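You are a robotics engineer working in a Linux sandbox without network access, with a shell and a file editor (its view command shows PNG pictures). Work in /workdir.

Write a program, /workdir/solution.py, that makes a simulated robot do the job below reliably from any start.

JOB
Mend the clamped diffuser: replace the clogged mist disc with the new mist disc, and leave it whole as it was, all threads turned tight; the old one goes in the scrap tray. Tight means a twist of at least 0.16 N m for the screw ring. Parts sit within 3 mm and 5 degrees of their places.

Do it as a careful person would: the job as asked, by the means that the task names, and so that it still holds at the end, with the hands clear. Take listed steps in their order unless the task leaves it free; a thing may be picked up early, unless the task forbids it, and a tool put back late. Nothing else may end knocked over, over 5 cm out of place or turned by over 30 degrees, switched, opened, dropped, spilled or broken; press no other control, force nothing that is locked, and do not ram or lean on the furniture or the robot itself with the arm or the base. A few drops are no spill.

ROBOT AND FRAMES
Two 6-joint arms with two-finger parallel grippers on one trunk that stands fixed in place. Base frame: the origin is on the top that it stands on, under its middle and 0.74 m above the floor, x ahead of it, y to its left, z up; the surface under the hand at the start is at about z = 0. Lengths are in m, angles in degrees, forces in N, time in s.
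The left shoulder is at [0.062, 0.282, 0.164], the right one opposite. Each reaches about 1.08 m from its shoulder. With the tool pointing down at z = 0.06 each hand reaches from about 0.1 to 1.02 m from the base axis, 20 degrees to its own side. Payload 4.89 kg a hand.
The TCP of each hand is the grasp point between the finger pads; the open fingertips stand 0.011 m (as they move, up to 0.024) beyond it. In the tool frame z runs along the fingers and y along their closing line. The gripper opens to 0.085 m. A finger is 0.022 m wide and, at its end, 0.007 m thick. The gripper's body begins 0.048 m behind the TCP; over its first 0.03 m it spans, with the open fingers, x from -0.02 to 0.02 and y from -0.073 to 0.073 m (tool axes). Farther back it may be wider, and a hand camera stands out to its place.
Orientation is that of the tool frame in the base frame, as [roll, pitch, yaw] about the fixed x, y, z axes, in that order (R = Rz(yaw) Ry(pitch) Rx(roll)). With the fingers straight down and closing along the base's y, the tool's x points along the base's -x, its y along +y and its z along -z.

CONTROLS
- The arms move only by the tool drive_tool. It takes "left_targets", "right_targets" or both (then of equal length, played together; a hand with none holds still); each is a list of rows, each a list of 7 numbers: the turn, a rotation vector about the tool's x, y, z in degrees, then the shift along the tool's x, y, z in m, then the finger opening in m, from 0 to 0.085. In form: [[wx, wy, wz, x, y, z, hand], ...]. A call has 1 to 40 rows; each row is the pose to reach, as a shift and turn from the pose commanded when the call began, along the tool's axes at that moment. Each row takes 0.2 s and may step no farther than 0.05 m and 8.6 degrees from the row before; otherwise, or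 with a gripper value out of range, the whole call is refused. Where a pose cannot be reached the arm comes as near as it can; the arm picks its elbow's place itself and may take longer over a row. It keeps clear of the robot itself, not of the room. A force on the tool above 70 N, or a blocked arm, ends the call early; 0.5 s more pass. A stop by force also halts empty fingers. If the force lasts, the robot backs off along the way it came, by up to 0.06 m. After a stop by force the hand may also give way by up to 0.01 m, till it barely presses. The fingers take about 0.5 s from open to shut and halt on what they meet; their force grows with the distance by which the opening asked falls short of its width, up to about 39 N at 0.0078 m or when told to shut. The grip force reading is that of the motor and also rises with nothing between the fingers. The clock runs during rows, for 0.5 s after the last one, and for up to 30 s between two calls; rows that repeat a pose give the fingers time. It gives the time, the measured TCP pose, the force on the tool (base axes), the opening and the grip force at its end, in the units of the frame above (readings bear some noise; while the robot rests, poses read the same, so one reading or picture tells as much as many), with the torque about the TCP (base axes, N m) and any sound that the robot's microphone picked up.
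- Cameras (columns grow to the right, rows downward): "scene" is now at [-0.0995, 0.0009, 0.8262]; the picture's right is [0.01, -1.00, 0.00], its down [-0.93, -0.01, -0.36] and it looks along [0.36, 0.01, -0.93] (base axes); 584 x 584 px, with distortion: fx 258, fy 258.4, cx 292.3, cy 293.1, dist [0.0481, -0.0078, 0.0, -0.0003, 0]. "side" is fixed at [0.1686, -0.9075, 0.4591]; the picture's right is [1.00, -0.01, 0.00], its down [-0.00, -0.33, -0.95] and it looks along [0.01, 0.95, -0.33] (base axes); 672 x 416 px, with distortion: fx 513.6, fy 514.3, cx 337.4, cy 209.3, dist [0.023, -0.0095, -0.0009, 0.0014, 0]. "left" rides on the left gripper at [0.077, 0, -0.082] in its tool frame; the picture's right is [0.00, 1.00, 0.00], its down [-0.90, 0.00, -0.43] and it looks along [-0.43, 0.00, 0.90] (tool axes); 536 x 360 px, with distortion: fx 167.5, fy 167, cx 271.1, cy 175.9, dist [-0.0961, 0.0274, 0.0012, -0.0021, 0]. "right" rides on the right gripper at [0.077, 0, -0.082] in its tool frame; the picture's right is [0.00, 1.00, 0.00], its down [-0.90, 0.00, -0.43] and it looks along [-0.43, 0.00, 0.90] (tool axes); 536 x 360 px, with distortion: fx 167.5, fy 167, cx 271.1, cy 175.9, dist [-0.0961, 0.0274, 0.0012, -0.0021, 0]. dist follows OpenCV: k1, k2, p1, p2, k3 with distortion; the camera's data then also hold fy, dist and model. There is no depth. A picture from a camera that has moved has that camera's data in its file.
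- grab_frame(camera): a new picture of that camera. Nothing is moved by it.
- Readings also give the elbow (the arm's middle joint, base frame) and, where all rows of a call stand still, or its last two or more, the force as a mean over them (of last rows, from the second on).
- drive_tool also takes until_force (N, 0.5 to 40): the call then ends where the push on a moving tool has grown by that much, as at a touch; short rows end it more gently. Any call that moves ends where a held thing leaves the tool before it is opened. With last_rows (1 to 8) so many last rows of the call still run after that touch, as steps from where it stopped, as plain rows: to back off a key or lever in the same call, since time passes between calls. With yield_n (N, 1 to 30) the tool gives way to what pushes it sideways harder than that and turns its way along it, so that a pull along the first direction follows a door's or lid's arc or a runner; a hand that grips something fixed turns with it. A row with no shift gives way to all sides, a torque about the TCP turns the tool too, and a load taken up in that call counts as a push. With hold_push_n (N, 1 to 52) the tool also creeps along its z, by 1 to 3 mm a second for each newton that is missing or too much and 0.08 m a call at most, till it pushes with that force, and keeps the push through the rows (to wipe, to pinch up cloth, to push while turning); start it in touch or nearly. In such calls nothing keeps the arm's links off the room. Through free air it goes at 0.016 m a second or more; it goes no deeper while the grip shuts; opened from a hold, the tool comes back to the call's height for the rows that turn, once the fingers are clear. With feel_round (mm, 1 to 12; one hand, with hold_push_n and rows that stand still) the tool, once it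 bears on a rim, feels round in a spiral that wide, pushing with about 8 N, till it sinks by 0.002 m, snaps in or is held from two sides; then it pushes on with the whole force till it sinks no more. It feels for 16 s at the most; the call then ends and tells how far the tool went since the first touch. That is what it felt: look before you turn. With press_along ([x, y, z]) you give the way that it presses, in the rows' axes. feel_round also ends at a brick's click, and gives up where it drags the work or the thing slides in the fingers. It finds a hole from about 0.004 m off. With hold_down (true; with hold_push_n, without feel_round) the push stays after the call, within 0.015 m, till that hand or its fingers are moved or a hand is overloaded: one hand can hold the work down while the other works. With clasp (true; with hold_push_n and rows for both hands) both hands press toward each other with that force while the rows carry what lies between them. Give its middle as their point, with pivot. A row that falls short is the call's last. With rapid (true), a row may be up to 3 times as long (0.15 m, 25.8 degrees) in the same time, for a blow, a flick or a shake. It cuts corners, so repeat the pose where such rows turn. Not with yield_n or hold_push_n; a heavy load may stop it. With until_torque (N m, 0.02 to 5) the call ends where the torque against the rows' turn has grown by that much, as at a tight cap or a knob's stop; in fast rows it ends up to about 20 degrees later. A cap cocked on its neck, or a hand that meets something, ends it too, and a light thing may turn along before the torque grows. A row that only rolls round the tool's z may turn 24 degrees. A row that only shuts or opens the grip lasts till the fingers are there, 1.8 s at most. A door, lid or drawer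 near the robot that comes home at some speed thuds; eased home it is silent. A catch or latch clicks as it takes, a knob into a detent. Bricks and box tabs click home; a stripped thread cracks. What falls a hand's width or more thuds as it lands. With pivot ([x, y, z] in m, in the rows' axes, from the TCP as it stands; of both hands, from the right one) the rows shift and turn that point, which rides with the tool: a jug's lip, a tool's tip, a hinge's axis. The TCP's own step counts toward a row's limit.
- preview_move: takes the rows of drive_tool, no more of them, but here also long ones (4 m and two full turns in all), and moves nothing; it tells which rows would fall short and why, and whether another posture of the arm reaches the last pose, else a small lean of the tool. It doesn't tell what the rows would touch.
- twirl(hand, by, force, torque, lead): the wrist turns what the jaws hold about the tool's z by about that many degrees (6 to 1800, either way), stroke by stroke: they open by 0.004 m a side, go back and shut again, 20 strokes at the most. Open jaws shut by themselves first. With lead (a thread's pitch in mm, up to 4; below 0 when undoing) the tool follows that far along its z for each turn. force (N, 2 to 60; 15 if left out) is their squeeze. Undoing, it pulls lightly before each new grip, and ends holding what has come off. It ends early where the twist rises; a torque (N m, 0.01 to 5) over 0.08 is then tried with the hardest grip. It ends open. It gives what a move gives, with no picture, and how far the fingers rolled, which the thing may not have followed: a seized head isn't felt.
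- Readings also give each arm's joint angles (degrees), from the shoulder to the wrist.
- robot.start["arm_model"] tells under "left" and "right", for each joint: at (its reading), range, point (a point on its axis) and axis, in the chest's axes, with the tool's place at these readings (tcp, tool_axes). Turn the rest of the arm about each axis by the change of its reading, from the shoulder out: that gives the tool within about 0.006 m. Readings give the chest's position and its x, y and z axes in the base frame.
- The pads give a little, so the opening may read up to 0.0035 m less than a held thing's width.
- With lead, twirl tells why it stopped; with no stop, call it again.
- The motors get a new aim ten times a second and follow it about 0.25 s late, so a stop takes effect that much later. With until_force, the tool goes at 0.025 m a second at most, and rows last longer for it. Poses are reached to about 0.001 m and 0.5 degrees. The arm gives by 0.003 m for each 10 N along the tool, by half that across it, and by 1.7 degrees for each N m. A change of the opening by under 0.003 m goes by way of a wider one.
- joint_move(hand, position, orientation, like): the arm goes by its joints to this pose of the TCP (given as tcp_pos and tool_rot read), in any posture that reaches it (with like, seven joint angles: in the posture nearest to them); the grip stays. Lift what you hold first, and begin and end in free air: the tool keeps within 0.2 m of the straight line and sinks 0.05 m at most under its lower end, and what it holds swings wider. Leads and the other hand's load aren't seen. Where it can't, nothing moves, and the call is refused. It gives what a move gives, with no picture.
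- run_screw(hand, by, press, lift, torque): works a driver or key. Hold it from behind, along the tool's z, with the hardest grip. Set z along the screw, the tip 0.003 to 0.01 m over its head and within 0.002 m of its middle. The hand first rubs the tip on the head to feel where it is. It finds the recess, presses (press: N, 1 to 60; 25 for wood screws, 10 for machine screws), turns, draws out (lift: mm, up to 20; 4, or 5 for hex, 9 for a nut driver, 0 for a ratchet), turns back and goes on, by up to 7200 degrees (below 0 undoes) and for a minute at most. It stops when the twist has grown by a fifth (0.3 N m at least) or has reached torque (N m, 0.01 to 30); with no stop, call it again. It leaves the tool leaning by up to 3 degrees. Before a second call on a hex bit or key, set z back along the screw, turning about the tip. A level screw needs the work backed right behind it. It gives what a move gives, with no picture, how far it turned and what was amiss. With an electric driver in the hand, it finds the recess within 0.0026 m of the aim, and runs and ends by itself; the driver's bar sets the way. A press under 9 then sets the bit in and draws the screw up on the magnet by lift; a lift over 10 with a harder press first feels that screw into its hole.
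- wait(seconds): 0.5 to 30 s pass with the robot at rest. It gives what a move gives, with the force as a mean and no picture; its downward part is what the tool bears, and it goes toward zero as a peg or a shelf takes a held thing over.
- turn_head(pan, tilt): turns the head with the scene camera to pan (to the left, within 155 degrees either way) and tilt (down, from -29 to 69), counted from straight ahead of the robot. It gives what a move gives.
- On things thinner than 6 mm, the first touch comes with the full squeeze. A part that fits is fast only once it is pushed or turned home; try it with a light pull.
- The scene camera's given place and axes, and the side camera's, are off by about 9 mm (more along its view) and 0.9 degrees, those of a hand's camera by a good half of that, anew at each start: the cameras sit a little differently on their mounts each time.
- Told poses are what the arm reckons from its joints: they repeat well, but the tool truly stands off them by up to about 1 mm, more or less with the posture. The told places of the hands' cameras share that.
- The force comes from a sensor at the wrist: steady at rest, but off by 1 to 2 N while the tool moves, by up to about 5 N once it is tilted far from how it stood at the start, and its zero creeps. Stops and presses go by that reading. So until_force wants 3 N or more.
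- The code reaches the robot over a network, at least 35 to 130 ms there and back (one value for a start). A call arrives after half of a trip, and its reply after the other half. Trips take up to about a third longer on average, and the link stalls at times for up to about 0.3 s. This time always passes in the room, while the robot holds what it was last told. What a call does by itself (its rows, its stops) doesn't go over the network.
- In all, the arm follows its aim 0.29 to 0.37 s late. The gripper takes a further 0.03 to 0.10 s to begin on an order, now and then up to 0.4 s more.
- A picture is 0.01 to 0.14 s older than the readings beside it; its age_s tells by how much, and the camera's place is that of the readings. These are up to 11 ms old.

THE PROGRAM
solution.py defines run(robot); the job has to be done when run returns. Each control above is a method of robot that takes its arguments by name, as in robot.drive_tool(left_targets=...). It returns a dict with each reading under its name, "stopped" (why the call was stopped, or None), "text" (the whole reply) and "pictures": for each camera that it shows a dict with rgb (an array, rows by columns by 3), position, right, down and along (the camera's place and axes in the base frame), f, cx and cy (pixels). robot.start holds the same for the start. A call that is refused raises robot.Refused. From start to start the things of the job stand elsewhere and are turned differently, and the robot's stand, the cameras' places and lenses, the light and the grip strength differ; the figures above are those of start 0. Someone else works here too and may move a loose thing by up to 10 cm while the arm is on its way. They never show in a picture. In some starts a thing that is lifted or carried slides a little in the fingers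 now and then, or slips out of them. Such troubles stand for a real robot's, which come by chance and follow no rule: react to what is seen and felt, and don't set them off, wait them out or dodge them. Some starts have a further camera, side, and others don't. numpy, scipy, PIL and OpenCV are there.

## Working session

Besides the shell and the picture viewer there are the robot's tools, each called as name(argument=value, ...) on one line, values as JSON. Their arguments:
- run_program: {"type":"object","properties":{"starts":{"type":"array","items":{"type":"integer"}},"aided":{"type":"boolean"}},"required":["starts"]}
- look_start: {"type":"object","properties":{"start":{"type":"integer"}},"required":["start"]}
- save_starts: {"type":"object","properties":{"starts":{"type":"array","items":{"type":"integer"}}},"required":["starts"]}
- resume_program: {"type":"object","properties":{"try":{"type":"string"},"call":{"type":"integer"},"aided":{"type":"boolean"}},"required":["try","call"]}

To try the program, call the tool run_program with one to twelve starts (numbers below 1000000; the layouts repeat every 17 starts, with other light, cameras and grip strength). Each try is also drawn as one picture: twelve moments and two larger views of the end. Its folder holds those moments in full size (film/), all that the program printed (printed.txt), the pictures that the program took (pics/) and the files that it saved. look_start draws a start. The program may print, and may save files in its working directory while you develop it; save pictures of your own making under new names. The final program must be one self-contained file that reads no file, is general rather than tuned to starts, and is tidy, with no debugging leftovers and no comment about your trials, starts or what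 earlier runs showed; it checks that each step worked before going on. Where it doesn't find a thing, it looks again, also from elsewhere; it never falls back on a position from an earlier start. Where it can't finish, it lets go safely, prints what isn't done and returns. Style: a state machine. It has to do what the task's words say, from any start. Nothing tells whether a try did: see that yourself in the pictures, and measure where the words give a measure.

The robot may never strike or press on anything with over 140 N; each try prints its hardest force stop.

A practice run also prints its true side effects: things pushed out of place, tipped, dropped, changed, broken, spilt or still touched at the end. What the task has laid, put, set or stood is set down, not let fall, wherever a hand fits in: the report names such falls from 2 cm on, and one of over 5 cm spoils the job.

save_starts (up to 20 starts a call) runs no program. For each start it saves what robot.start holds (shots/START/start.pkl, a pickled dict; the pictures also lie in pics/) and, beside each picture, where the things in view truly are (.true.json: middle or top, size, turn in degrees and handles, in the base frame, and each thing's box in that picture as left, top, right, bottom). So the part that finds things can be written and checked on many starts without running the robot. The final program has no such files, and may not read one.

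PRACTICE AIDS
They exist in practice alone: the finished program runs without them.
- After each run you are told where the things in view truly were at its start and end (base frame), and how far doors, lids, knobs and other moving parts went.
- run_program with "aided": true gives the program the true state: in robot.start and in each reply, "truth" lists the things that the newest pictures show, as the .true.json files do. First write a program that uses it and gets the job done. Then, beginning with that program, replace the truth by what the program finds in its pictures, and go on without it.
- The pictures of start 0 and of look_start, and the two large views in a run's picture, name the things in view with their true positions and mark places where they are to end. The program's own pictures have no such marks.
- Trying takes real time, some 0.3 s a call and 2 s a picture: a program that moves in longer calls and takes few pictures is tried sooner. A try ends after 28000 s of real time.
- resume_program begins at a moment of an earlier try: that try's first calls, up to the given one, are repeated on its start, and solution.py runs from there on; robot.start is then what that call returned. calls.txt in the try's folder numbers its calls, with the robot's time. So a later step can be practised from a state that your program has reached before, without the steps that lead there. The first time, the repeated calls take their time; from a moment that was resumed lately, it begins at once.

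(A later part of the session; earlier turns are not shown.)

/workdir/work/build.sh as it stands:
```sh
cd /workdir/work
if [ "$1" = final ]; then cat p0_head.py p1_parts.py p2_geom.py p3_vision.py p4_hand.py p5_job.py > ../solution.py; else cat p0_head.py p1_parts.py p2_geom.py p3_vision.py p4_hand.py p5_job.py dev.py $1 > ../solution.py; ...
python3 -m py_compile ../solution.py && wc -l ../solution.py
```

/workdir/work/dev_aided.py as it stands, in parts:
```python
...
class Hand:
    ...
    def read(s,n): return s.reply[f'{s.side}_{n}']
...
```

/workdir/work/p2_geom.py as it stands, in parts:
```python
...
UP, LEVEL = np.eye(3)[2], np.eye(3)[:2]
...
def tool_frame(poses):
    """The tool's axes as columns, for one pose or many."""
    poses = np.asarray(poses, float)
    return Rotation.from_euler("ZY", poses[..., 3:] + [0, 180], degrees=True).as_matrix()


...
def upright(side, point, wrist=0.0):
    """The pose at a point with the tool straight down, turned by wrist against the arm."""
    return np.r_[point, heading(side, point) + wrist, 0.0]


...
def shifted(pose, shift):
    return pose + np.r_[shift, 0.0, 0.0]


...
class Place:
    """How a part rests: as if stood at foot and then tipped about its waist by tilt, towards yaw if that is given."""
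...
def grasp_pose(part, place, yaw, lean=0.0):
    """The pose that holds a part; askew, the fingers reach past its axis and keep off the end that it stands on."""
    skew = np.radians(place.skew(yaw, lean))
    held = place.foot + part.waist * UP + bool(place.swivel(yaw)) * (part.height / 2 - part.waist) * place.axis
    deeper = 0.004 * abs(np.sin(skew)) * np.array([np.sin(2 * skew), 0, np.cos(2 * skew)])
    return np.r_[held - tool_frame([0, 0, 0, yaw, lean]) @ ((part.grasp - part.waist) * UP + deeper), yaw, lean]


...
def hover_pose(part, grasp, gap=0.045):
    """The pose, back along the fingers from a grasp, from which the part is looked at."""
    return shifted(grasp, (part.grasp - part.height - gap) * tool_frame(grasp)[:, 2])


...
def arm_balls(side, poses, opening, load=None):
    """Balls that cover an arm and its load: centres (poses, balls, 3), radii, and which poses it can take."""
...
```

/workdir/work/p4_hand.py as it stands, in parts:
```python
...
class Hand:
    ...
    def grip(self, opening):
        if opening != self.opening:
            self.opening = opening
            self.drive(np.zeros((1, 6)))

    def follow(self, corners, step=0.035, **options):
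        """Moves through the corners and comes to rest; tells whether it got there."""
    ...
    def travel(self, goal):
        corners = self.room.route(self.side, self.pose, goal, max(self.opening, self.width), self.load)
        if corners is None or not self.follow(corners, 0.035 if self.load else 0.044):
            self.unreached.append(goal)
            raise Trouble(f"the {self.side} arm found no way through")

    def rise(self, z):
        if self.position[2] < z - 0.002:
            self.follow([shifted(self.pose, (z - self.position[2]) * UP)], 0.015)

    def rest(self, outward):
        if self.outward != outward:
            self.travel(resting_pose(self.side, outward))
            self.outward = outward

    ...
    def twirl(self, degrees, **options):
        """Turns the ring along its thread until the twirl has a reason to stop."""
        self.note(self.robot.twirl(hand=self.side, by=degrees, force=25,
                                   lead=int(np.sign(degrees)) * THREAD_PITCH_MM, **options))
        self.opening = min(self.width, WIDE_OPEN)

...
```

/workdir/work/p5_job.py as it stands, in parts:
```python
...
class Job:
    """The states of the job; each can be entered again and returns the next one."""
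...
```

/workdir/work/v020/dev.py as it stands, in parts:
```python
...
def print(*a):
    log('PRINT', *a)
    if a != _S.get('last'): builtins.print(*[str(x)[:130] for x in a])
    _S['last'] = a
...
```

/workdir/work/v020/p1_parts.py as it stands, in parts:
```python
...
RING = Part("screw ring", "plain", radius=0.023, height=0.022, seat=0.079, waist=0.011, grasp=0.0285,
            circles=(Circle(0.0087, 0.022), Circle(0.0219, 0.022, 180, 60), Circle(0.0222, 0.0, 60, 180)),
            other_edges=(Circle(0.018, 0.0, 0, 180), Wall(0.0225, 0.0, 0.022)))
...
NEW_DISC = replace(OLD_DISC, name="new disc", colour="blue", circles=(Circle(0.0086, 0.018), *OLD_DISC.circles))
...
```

```bash
cd /workdir/work; cut -c1-240 ../runs/021_start33/log.txt
```

```text
    9       truth 1 mist disc ([0.243, 0.233, 0.009], 0)
    9       truth 1 diffuser chimney ([0.12, 0.05, 0.108], 0)
   21       truth 4 screw ring ([0.12, 0.05, 0.09], 0)
   38       truth 7 scrap tray ([0.17, -0.23, 0.013], 0)
   59    locate 9 calibrate [0.1184 0.0512 0.    ] d [-8.6 -0.7  0. ] q0.70
   76    calib [0.1197 0.0505 0.    ] q0.66 [ 0.7 -0.1  2.5  2.6  0.2  0.5]
   76 find_things  () -> remove_chimney cpu5.6
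   76 choose_grasp  (chimney, P[0.1197 0.0505 0.076 ] t0 yNone) -> [ 0.1197  0.0505  0.107  45.1545  0.    ] cpu0.1
   82    locate 14 see [0.1197 0.0503 0.076 ] d [-0.  -0.2  0. ] q0.85
   92 lift  (chimney, P[0.1197 0.0503 0.076 ] t0 yNone) -> None cpu0.0
   92 free_spot  () -> (P[0.26 0.   0.  ] t0 yNone, [ 0.2599 -0.      0.031  12.2049 -0.2   ]) cpu1.3
  100    stop left [0.2603, -0.0008, 0.0314] [0.1, 0.3, 1.3] 0.0601 stopped in row 16 (left hand): touch  
  101    stop left [0.2604, -0.001, 0.0313] [0.0, 0.5, 0.9] 0.0601 stopped in row 3 (left hand): touch  
  105 remove_chimney  () -> remove_ring cpu1.7
  105 choose_grasp  (screw ring, P[0.1197 0.0505 0.079 ] t0 yNone) -> [ 0.1197  0.0505  0.1075 45.1545  0.    ] cpu0.1
  110       truth 15 diffuser chimney ([0.261, -0.001, 0.032], 0)
  110       truth 15 clogged mist disc ([0.12, 0.05, 0.089], 0)
  110    locate 15 see [0.1196 0.0506 0.079 ] d [-0.1  0.1  0. ] q0.86
  210    stop left [0.1199, 0.0508, 0.1193] [-0.3, 0.3, -0.2] 0.0461 it has come off its thread and is still held -360.0 
  213 lift  (screw ring, P[0.1199 0.0508 0.0908] t0 yNone) -> None cpu0.0
  213 free_spot  () -> (P[ 0.18 -0.08  0.  ] t0 yNone, [ 0.18   -0.08    0.0285 13.6014  0.1   ]) cpu1.1
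  222    stop left [0.1814, -0.0809, 0.0291] [-0.2, 0.4, 0.7] 0.0461 stopped in row 15 (left hand): touch  
  223    stop left [0.1814, -0.0802, 0.0288] [-0.1, 0.4, 0.7] 0.0461 stopped in row 3 (left hand): touch  
  226 remove_ring  () -> scrap_old_disc cpu1.6
  226 choose_grasp  (clogged disc, P[0.1197 0.0505 0.08  ] t0 yNone) -> [ 0.1197  0.0505  0.1135 45.1545  0.    ] cpu0.1
  231       truth 16 screw ring ([0.181, -0.081, 0.011], 0)
  231    locate 16 see [0.1192 0.05   0.08  ] d [-0.5 -0.4  0. ] q0.66
  238 lift  (clogged disc, P[0.1192 0.05   0.08  ] t0 yNone) -> None cpu0.0
  242       truth 17 clogged mist disc ([0.167, -0.235, 0.093], 1)
  247    stop left [0.1653, -0.2342, 0.0379] [0.2, 0.5, 1.2] 0.0238 stopped in row 15 (left hand): touch  
  249    stop left [0.1652, -0.2342, 0.0378] [0.2, 0.3, 0.9] 0.0238 stopped in row 4 (left hand): touch  
  251       truth 18 clogged mist disc ([0.167, -0.235, 0.013], 0)
  251    locate 18 see [ 0.1668 -0.2343  0.004 ] d [2.3 0.1 0. ] q0.96
  251 scrap_old_disc  () -> insert_new_disc cpu1.0
  274    locate 19 calibrate [0.1129 0.0471 0.    ] d [-6.8 -3.4  0. ] q0.47
  290    calib [0.1202 0.0506 0.    ] q0.81 [-3.5  3.1  8.9  2.3  2.7  1.5]
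  290 choose_grasp  (new disc, P[0.2412 0.2357 0.    ] t0 yNone) -> [ 0.2412  0.2357  0.0335 63.1911  0.    ] cpu4.4
  300    locate 24 see [0.2436 0.2335 0.    ] d [ 2.4 -2.2  0. ] q1.00
  304    locate 25 see [0.2437 0.2335 0.    ] d [ 0. -0.  0.] q1.00
  308 lift  (new disc, P[0.2436 0.2335 0.    ] t0 yNone) -> None cpu0.0
  311       truth 26 mist disc ([0.119, 0.05, 0.108], 1)
  311    locate 26 watch_load [0.1194 0.0505 0.099 ] d [-0.1  0.  -3.6] q0.60
  316    stop right [0.1205, 0.051, 0.1168] [0.0, -0.4, 1.3] 0.023 stopped in row 9 (right hand): touch  
  317    stop right [0.1204, 0.051, 0.1168] [0.0, -0.4, 0.9] 0.023 stopped in row 3 (right hand): touch  
  317       truth 27 mist disc ([0.119, 0.05, 0.089], 0)
  317    locate 27 watch_load [0.1206 0.0507 0.0838] d [ 0.3 -0.3  4.1] q0.38
  324    stop right [0.1224, 0.0517, 0.1167] [-0.8, -0.7, 1.4] 0.023 stopped in row 3 (right hand): it sank and bears again, or is held from two sides  
  324       truth 28 mist disc ([0.121, 0.05, 0.089], 2)
  324    locate 28 watch_load [0.1219 0.0518 0.0794] d [-0.6  0.5 -4.3] q0.59
  333    locate 30 inspect [0.1212 0.0508 0.0804] d [ 1.   0.2 -3.6] q0.88
  333 inspect  (new disc) -> [0.001  0.0002 0.0004] cpu0.5
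  333 insert_new_disc  () -> set_on_ring cpu5.4
  342 choose_grasp  (screw ring, P[ 0.18 -0.08  0.  ] t0 yNone) -> [ 0.18   -0.08    0.0285 13.8014  0.    ] cpu0.4
  353    locate 31 see [ 0.1809 -0.0801  0.    ] d [ 0.9 -0.1  0. ] q1.00
  358    locate 32 see [ 0.1805 -0.0798  0.    ] d [-0.4  0.2  0. ] q1.00
  360 lift  (screw ring, P[ 0.1809 -0.0801  0.    ] t0 yNone) -> None cpu0.0
  364       truth 33 screw ring ([0.12, 0.05, 0.125], 0)
  364    locate 33 watch_load [0.1195 0.0511 0.113 ] d [-0.2  0.2 -0.9] q0.85
  370    stop left [0.1201, 0.0507, 0.114] [0.2, 0.5, 0.6] 0.0461 stopped in row 12 (left hand): touch  
  371    stop left [0.1201, 0.0506, 0.1139] [0.4, -0.1, 0.1] 0.0461 stopped in row 3 (left hand): touch  
  371       truth 34 screw ring ([0.12, 0.05, 0.096], 0)
  371    locate 34 watch_load [0.1196 0.0506 0.0849] d [-0.1  0.   0.6] q0.92
  381    locate 36 inspect [0.1198 0.0505 0.0847] d [0.1 0.  1.7] q0.85
  381 inspect  (screw ring) -> [0.0001 0.     0.0057] cpu0.5
  381 set_on_ring  () -> tighten_ring cpu1.6
  381 choose_grasp  (screw ring, P[0.1198 0.0505 0.0847] t0 yNone) -> [ 0.1198  0.0505  0.1132 50.6003  0.    ] cpu0.1
  388    locate 37 see [0.1197 0.0505 0.0847] d [-0.2  0.   0. ] q0.88
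  470    stop left [0.1201, 0.0504, 0.1078] [0.4, 0.3, -0.1] 0.0688 the twist at the wrist rose to the torque asked for 1082.0 
  471    stop left [0.1201, 0.0503, 0.1079] [0.2, 0.2, -0.4] 0.0544 the force on the tool passed its limit at 70 N (the readings are from after the stop) 0.0 
  483    stop left [0.1202, 0.0502, 0.1077] [-0.2, 0.1, 0.4] 0.0677 the twist at the wrist rose to the torque asked for 0.0 
  496    stop left [0.1199, 0.0498, 0.1076] [0.0, 0.2, 0.0] 0.0677 the twist at the wrist rose to the torque asked for 0.0 
  499       truth 38 screw ring ([0.12, 0.05, 0.09], 0)
  503    locate 39 inspect [0.1196 0.0506 0.0791] d [-0.1  0.1 -3.9] q0.71
  503 inspect  (screw ring) -> [-0.0001  0.0001  0.0001] cpu0.5
  503 tighten_ring  () -> replace_chimney cpu1.0
  503 choose_grasp  (chimney, P[0.26 0.   0.  ] t0 yNone) -> [ 0.26  -0.     0.031 11.9    0.   ] cpu0.6
  507    locate 40 see [ 0.2603 -0.0007  0.    ] d [ 0.3 -0.7  0. ] q0.94
  513    locate 41 see [ 0.2602 -0.0007  0.    ] d [-0.2 -0.   0. ] q0.84
  516 lift  (chimney, P[ 0.2603 -0.0007  0.    ] t0 yNone) -> None cpu0.0
  520       truth 42 diffuser chimney ([0.12, 0.05, 0.15], 0)
  520    locate 42 watch_load [0.1192 0.0503 0.1176] d [-0.2  0.2 -0.4] q0.81
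  527    stop left [0.1199, 0.0499, 0.1066] [-0.2, 0.4, 0.3] 0.0601 stopped in row 19 (left hand): touch  
  529    stop left [0.12, 0.0504, 0.1066] [-0.1, 0.6, 0.9] 0.0601 stopped in row 3 (left hand): touch  
  529       truth 43 diffuser chimney ([0.12, 0.05, 0.108], 0)
  529    locate 43 watch_load [0.1196 0.0504 0.0757] d [-0.   0.   0.1] q0.82
  539    locate 45 inspect [0.12   0.0507 0.0759] d [ 0.3  0.2 -4.1] q0.86
  539 inspect  (chimney) -> [ 0.0003  0.0002 -0.0001] cpu0.4
  539 replace_chimney  () -> None cpu2.2
  545 PRINT The diffuser is mended.
```

```bash
cd /workdir/work; grep -n "twirl" ../runs/021_start33/calls.txt | cut -c1-250; grep -h "passed its limit" ../runs/0*/log.txt -l | head -20; grep -H "passed its limit" ../runs/0*/log.txt | cut -c1-200; grep -m1 "would meet" ../runs/021_start13/log.txt; awk '$2>355 && $2<372' ../runs/021_start13/calls.txt | cut -c1-150; head -5 ../runs/021_start13/calls.txt | cut -c1-200
```

```text
50:50 177.7 s twirl
51:51 209.5 s twirl
140:140 470.2 s twirl
141:141 471.2 s twirl
142:142 483.1 s twirl
143:143 495.6 s twirl
../runs/017_start5/log.txt
../runs/019_start2/log.txt
../runs/020_start39/log.txt
../runs/021_start33/log.txt
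../runs/017_start5/log.txt:  176    stop right [0.5613, -0.3789, 0.1075] [-0.2, -0.3, 3.0] 0.0451 stopped in row 11 (right hand): the force on the tool passed its limit at 70 N (the readings are from 
../runs/019_start2/log.txt:  354    stop right [0.0878, 0.0823, 0.0685] [0.7, 0.1, 1.2] 0.0345 stopped in row 10 (right hand): the force on the tool passed its limit at 70 N (the readings are from aft
../runs/020_start39/log.txt:  386    stop right [0.2499, -0.1056, 0.2461] [3.3, -0.7, 1.7] 0.04 stopped in row 15 (right hand): the force on the tool passed its limit at 136 N (the readings are from a
../runs/020_start39/log.txt:  600    stop left [0.1973, 0.2148, 0.0753] [-0.2, 0.3, 2.1] 0.024 stopped in row 24 (left hand): the force on the tool passed its limit at 70 N (the readings are from afte
../runs/020_start39/log.txt:  605    stop left [0.1789, 0.1136, 0.0692] [-0.7, -0.7, 1.0] 0.024 stopped in row 8 (left hand): the force on the tool passed its limit at 70 N (the readings are from afte
../runs/021_start33/log.txt:  471    stop left [0.1201, 0.0503, 0.1079] [0.2, 0.2, -0.4] 0.0544 the force on the tool passed its limit at 70 N (the readings are from after the stop) 0.0 
  370    follow left False [  0.124    0.3324   0.0278 -53.9157  50.    ] err [ 0.008  -0.0115  0.0115  0.0455 -0.    ] ["left hand out of reach, approached as far as the arm can: row 3 (row 3: the arm would meet the robot's body; short by 0.004 m and 0.0 degrees)"]
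105 355.7 s drive_tool
106 355.8 s grab_frame
107 358.8 s drive_tool
108 358.9 s grab_frame
109 363.6 s drive_tool
110 366.6 s drive_tool
111 366.8 s grab_frame
112 368.4 s drive_tool
113 369.8 s drive_tool
114 371.3 s drive_tool
1 1.4 s drive_tool
2 3.5 s drive_tool
3 7.5 s drive_tool
4 10.3 s drive_tool
5 10.6 s grab_frame
```

```bash
cd /workdir/work; cat > ../solution.py <<'E'
import numpy as np, cv2
def show(r,tag):
    print(tag,r['clock'],r['left_tcp_pos'],r['left_tool_rot'],r['left_opening'],r['left_ft_force'],r['left_joint angles'],r.get('stopped'))
def pic(robot,tag):
    for c in ('scene','left'):
        p=robot.grab_frame(camera=c)['pictures'][c]; cv2.imwrite(f'{tag}_{c}.png',p['rgb'][:,:,::-1])
def run(robot):
    show(robot.start,'start'); pic(robot,'a')
    r=robot.twirl(hand='left',by=1260,force=25,lead=2,torque=0.28); show(r,'tw'); print(r['text'][:900]); pic(robot,'b')
E
```

```text
(no output)
```

resume_program(try="021_start33", call=140, aided=true)

```text
start 33: the program ran to its end; ended at 472 s after 5 calls; force stops 1, the hardest at 70 N; side effects: none; picture: runs/022_start33/film.png
truly, at the start (base frame, m): mist disc middle [0.243, 0.233, 0.009], turned -71.0 degrees; diffuser chimney middle [0.12, 0.05, 0.108], turned -90.0 degrees; scrap tray top [0.17, -0.23, 0.004], turned -94.0 degrees; kitchen roll middle [0.51, 0.36, 0.115], turned -50.0 degrees; leaflet middle [0.466, -0.058, 0.133], turned -89.0 degrees
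truly, at the end (base frame, m): mist disc middle [0.121, 0.05, 0.089], turned -83.0 degrees; screw ring middle [0.12, 0.05, 0.09], turned -99.0 degrees; diffuser chimney middle [0.261, -0.001, 0.032], turned -124.0 degrees; clogged mist disc middle [0.167, -0.235, 0.013], turned -145.0 degrees; scrap tray top [0.17, -0.23, 0.004], turned -94.0 degrees; scrap tray middle [0.17, -0.23, 0.013], turned -94.0 degrees; leaflet middle [0.466, -0.058, 0.133], turned -89.0 degrees; bean tin middle [0.1, -1.07, 0.025], turned -82.0 degrees
start 470.2 [0.12, 0.0503, 0.1076] [179.8, 0.3, 90.0] 0.0688 [0.4, 0.3, -0.1] [59.8, -8.9, 0.0, 135.7, 127.2, 90.0, -30.2] the twist at the wrist rose to the torque asked for
tw 471.4 [0.12, 0.0502, 0.1078] [179.9, 0.3, 90.0] 0.0544 [0.1, -0.1, 0.1] [59.8, -8.9, 0.0, 135.7, 127.1, 89.9, -30.2] the force on the tool passed its limit at 70 N (the readings are from after the stop); the commanded pose is now the measured one
clock: 471.4
left_tcp_pos: [0.12, 0.0502, 0.1078]
left_tool_rot: [179.9, 0.3, 90.0]
left_ft_force: [0.1, -0.1, 0.1]
left_moment: [0.04, 0.03, 0.03]
left_opening: 0.0544
left_grip_force: 0.0
left_joint angles: [59.8, -8.9, 0.0, 135.7, 127.1, 89.9, -30.2]
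left_elbow: [0.0211, 0.4729, 0.5838]
right_tcp_pos: [0.1525, -0.8808, 0.398]
right_tool_rot: [-179.9, -0.2, 85.2]
right_ft_force: [0.3, -0.5, 0.2]
right_moment: [0.06, 0.06, 0.0]
right_opening: 0.0418
right_grip_force: 0.0
right_joint angles: [-95.1, -5.0, 0.0, 87.3, 82.1, 90.1, -0.4]
right_elbow: [0.0701, -0.3841, 0.5871]
chest position: [0.0001, -0.0, 0.1641]
chest axes: [[1.0, 0.0, 0.0], [0.0, 1.0, 0.0], [0.0, 0.0, 1.0]]
head pan, tilt: [-3.7, 60.4]
stops so far: 1, the hardest at 70 N
stopped: the force on the tool passed its limit at 70 N (the readings are from after the stop); the commanded pose is now the measured one
fingers rolle
```

```bash
cd /workdir/work; ls ../runs/022_start33 ../runs/022_start33/film ../runs/022_start33/pics; python3 - <<'E'
import cv2,numpy as np
d='../runs/022_start33/'
rows=[]
for t in 'ab':
    s=cv2.imread(d+t+'_scene.png'); l=cv2.imread(d+t+'_left.png')
    rows.append(np.hstack([cv2.resize(s[230:410,190:370],(540,540),interpolation=cv2.INTER_CUBIC),cv2.resize(l[60:330,100:440],(680,540),interpolation=cv2.INTER_CUBIC)]))
cv2.imwrite('v.png',np.vstack(rows))
E
```

```text
../runs/022_start33:
a_left.png
a_scene.png
b_left.png
b_scene.png
calls.txt
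film
film.png
pics
printed.txt
solution.py

../runs/022_start33/film:
00_0s.png
01_21s.png
02_43s.png
03_65s.png
04_89s.png
05_110s.png
06_210s.png
07_249s.png
08_295s.png
09_352s.png
10_470s.png
11_472s.png

../runs/022_start33/pics:
171_scene.json
171_scene.png
172_left.json
172_left.png
174_scene.json
174_scene.png
175_left.json
175_left.png
```

View /workdir/work/v.png

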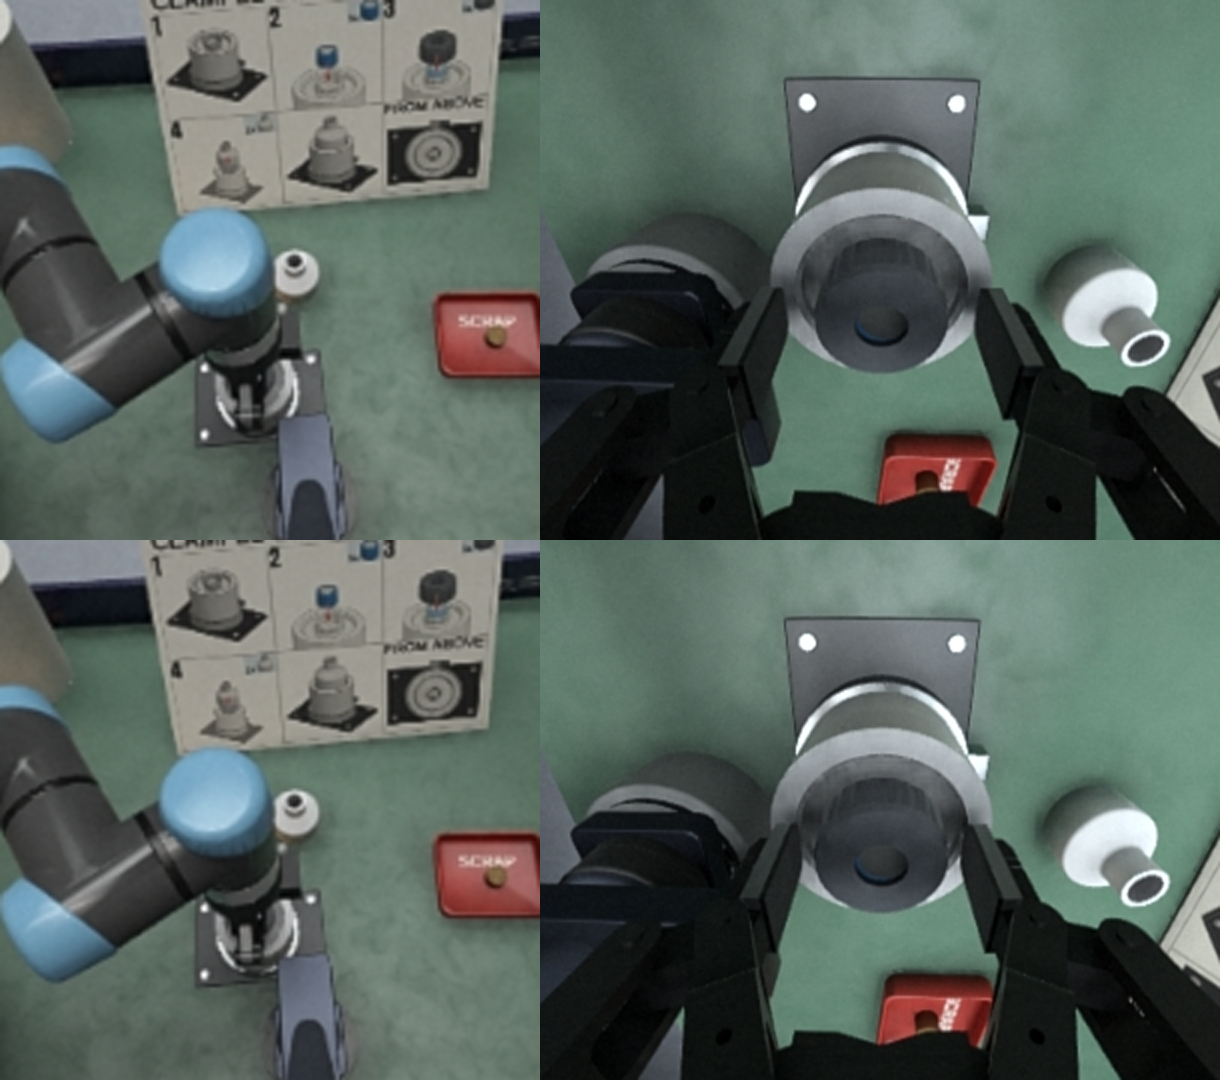

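```bash
cd /workdir/work; python3 - <<'E'
def sub(f,a,b):
    s=open(f).read(); assert s.count(a)==1,(f,a,s.count(a)); open(f,'w').write(s.replace(a,b))
sub('p4_hand.py','''has a reason to stop."""
''','''has a reason to stop."""
        self.grip(2 * RING.radius + 0.007)
''')
E
cat > probe2.py <<'E'

def probe(robot, hand, pose, opening):
    hov = hover_pose(NEW_DISC, pose)
    P = np.array([shifted(hov, 0.1 * UP), hov, pose])
    turns = Rotation.from_matrix(hand.frame.T @ tool_frame(P)).as_rotvec(degrees=True)
    rows = np.c_[turns, (P[:, :3] - hand.position) @ hand.frame, [opening] * 3].tolist()
    try: t = robot.preview_move(**{hand.side + '_targets': rows})['text']
    except robot.Refused as e: t = 'REF ' + str(e)
    return t
def run(robot):
    job = _S['job'] = Job(robot); L, R = job.hands['left'], job.hands['right']
    L.opening = 0.042; R.opening = 0.042
    L.follow([hover_pose(NEW_DISC, L.pose)]); L.rise(0.2)
    foot = np.array([0.1143, 0.3457, 0]); out = []
    def sweep(hand, tag, leans, yaws):
        for lean in leans:
            for yaw in yaws:
                pose = grasp_pose(NEW_DISC, Place(foot), yaw, lean)
                if not arm_balls(hand.side, pose, 0.042)[2][0]: continue
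                for op in (0.042, 0.032):
                    t = probe(robot, hand, pose, op); out.append((tag, hand.side, pose, op, dict(job.room.arms), t))
    sweep(L, 'own', (50, 65), (-84, -69, -54, -39, -24))
    L.travel(upright('left', [0.3, 0.2, 0.35]))
    L.travel(upright('left', [0.3, 0.2, 0.35], 140))
    sweep(L, 'own', (-40, -55), (96, 111, 126, 141, 156))
    for outward in (95, 145):
        L.rest(outward)
        R.travel(upright('right', [0.17, 0.25, 0.35], 60))
        sweep(R, outward, (0, -12, -24, -40), (96, 111, 126, 141, 156))
        R.travel(upright('right', [0.17, 0.25, 0.35], -90))
        sweep(R, outward, (12, 24, 50), (-84, -69, -54, -39, -24))
    pickle.dump(out, open('probe.pk', 'wb')); builtins.print(out[0][-1][:600])
E
sh build.sh probe2.py
```

```text
1523 ../solution.py
```

resume_program(try="021_start13", call=111, aided=true)

```text
start 13: the program ran to its end; ended at 439 s after 185 calls; force stops 0; side effects: none; picture: runs/023_start13/film.png
truly, at the start (base frame, m): mist disc middle [0.063, 0.273, 0.009], turned -20.0 degrees; diffuser chimney middle [0.12, 0.05, 0.108], turned -90.0 degrees; scrap tray top [0.17, -0.23, 0.004], turned -94.0 degrees; kitchen roll middle [0.51, 0.36, 0.115], turned -50.0 degrees; leaflet middle [0.393, -0.024, 0.133], turned -84.0 degrees
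truly, at the end (base frame, m): mist disc middle [0.114, 0.346, 0.009], turned -16.0 degrees; screw ring middle [0.0, 0.14, 0.011], turned -179.0 degrees; diffuser chimney middle [0.219, -0.061, 0.032], turned -132.0 degrees; clogged mist disc middle [0.171, -0.23, 0.013], turned -158.0 degrees; scrap tray top [0.17, -0.23, 0.004], turned -94.0 degrees; kitchen roll middle [0.51, 0.36, 0.115], turned -50.0 degrees; leaflet middle [0.393, -0.024, 0.133], turned -84.0 degrees
left hand would fall short: row 2, 3 (row 2: the arm would meet the robot's body; short by 0.038 m and 0.0 degrees; no clear posture reaches the last pose from here)
```

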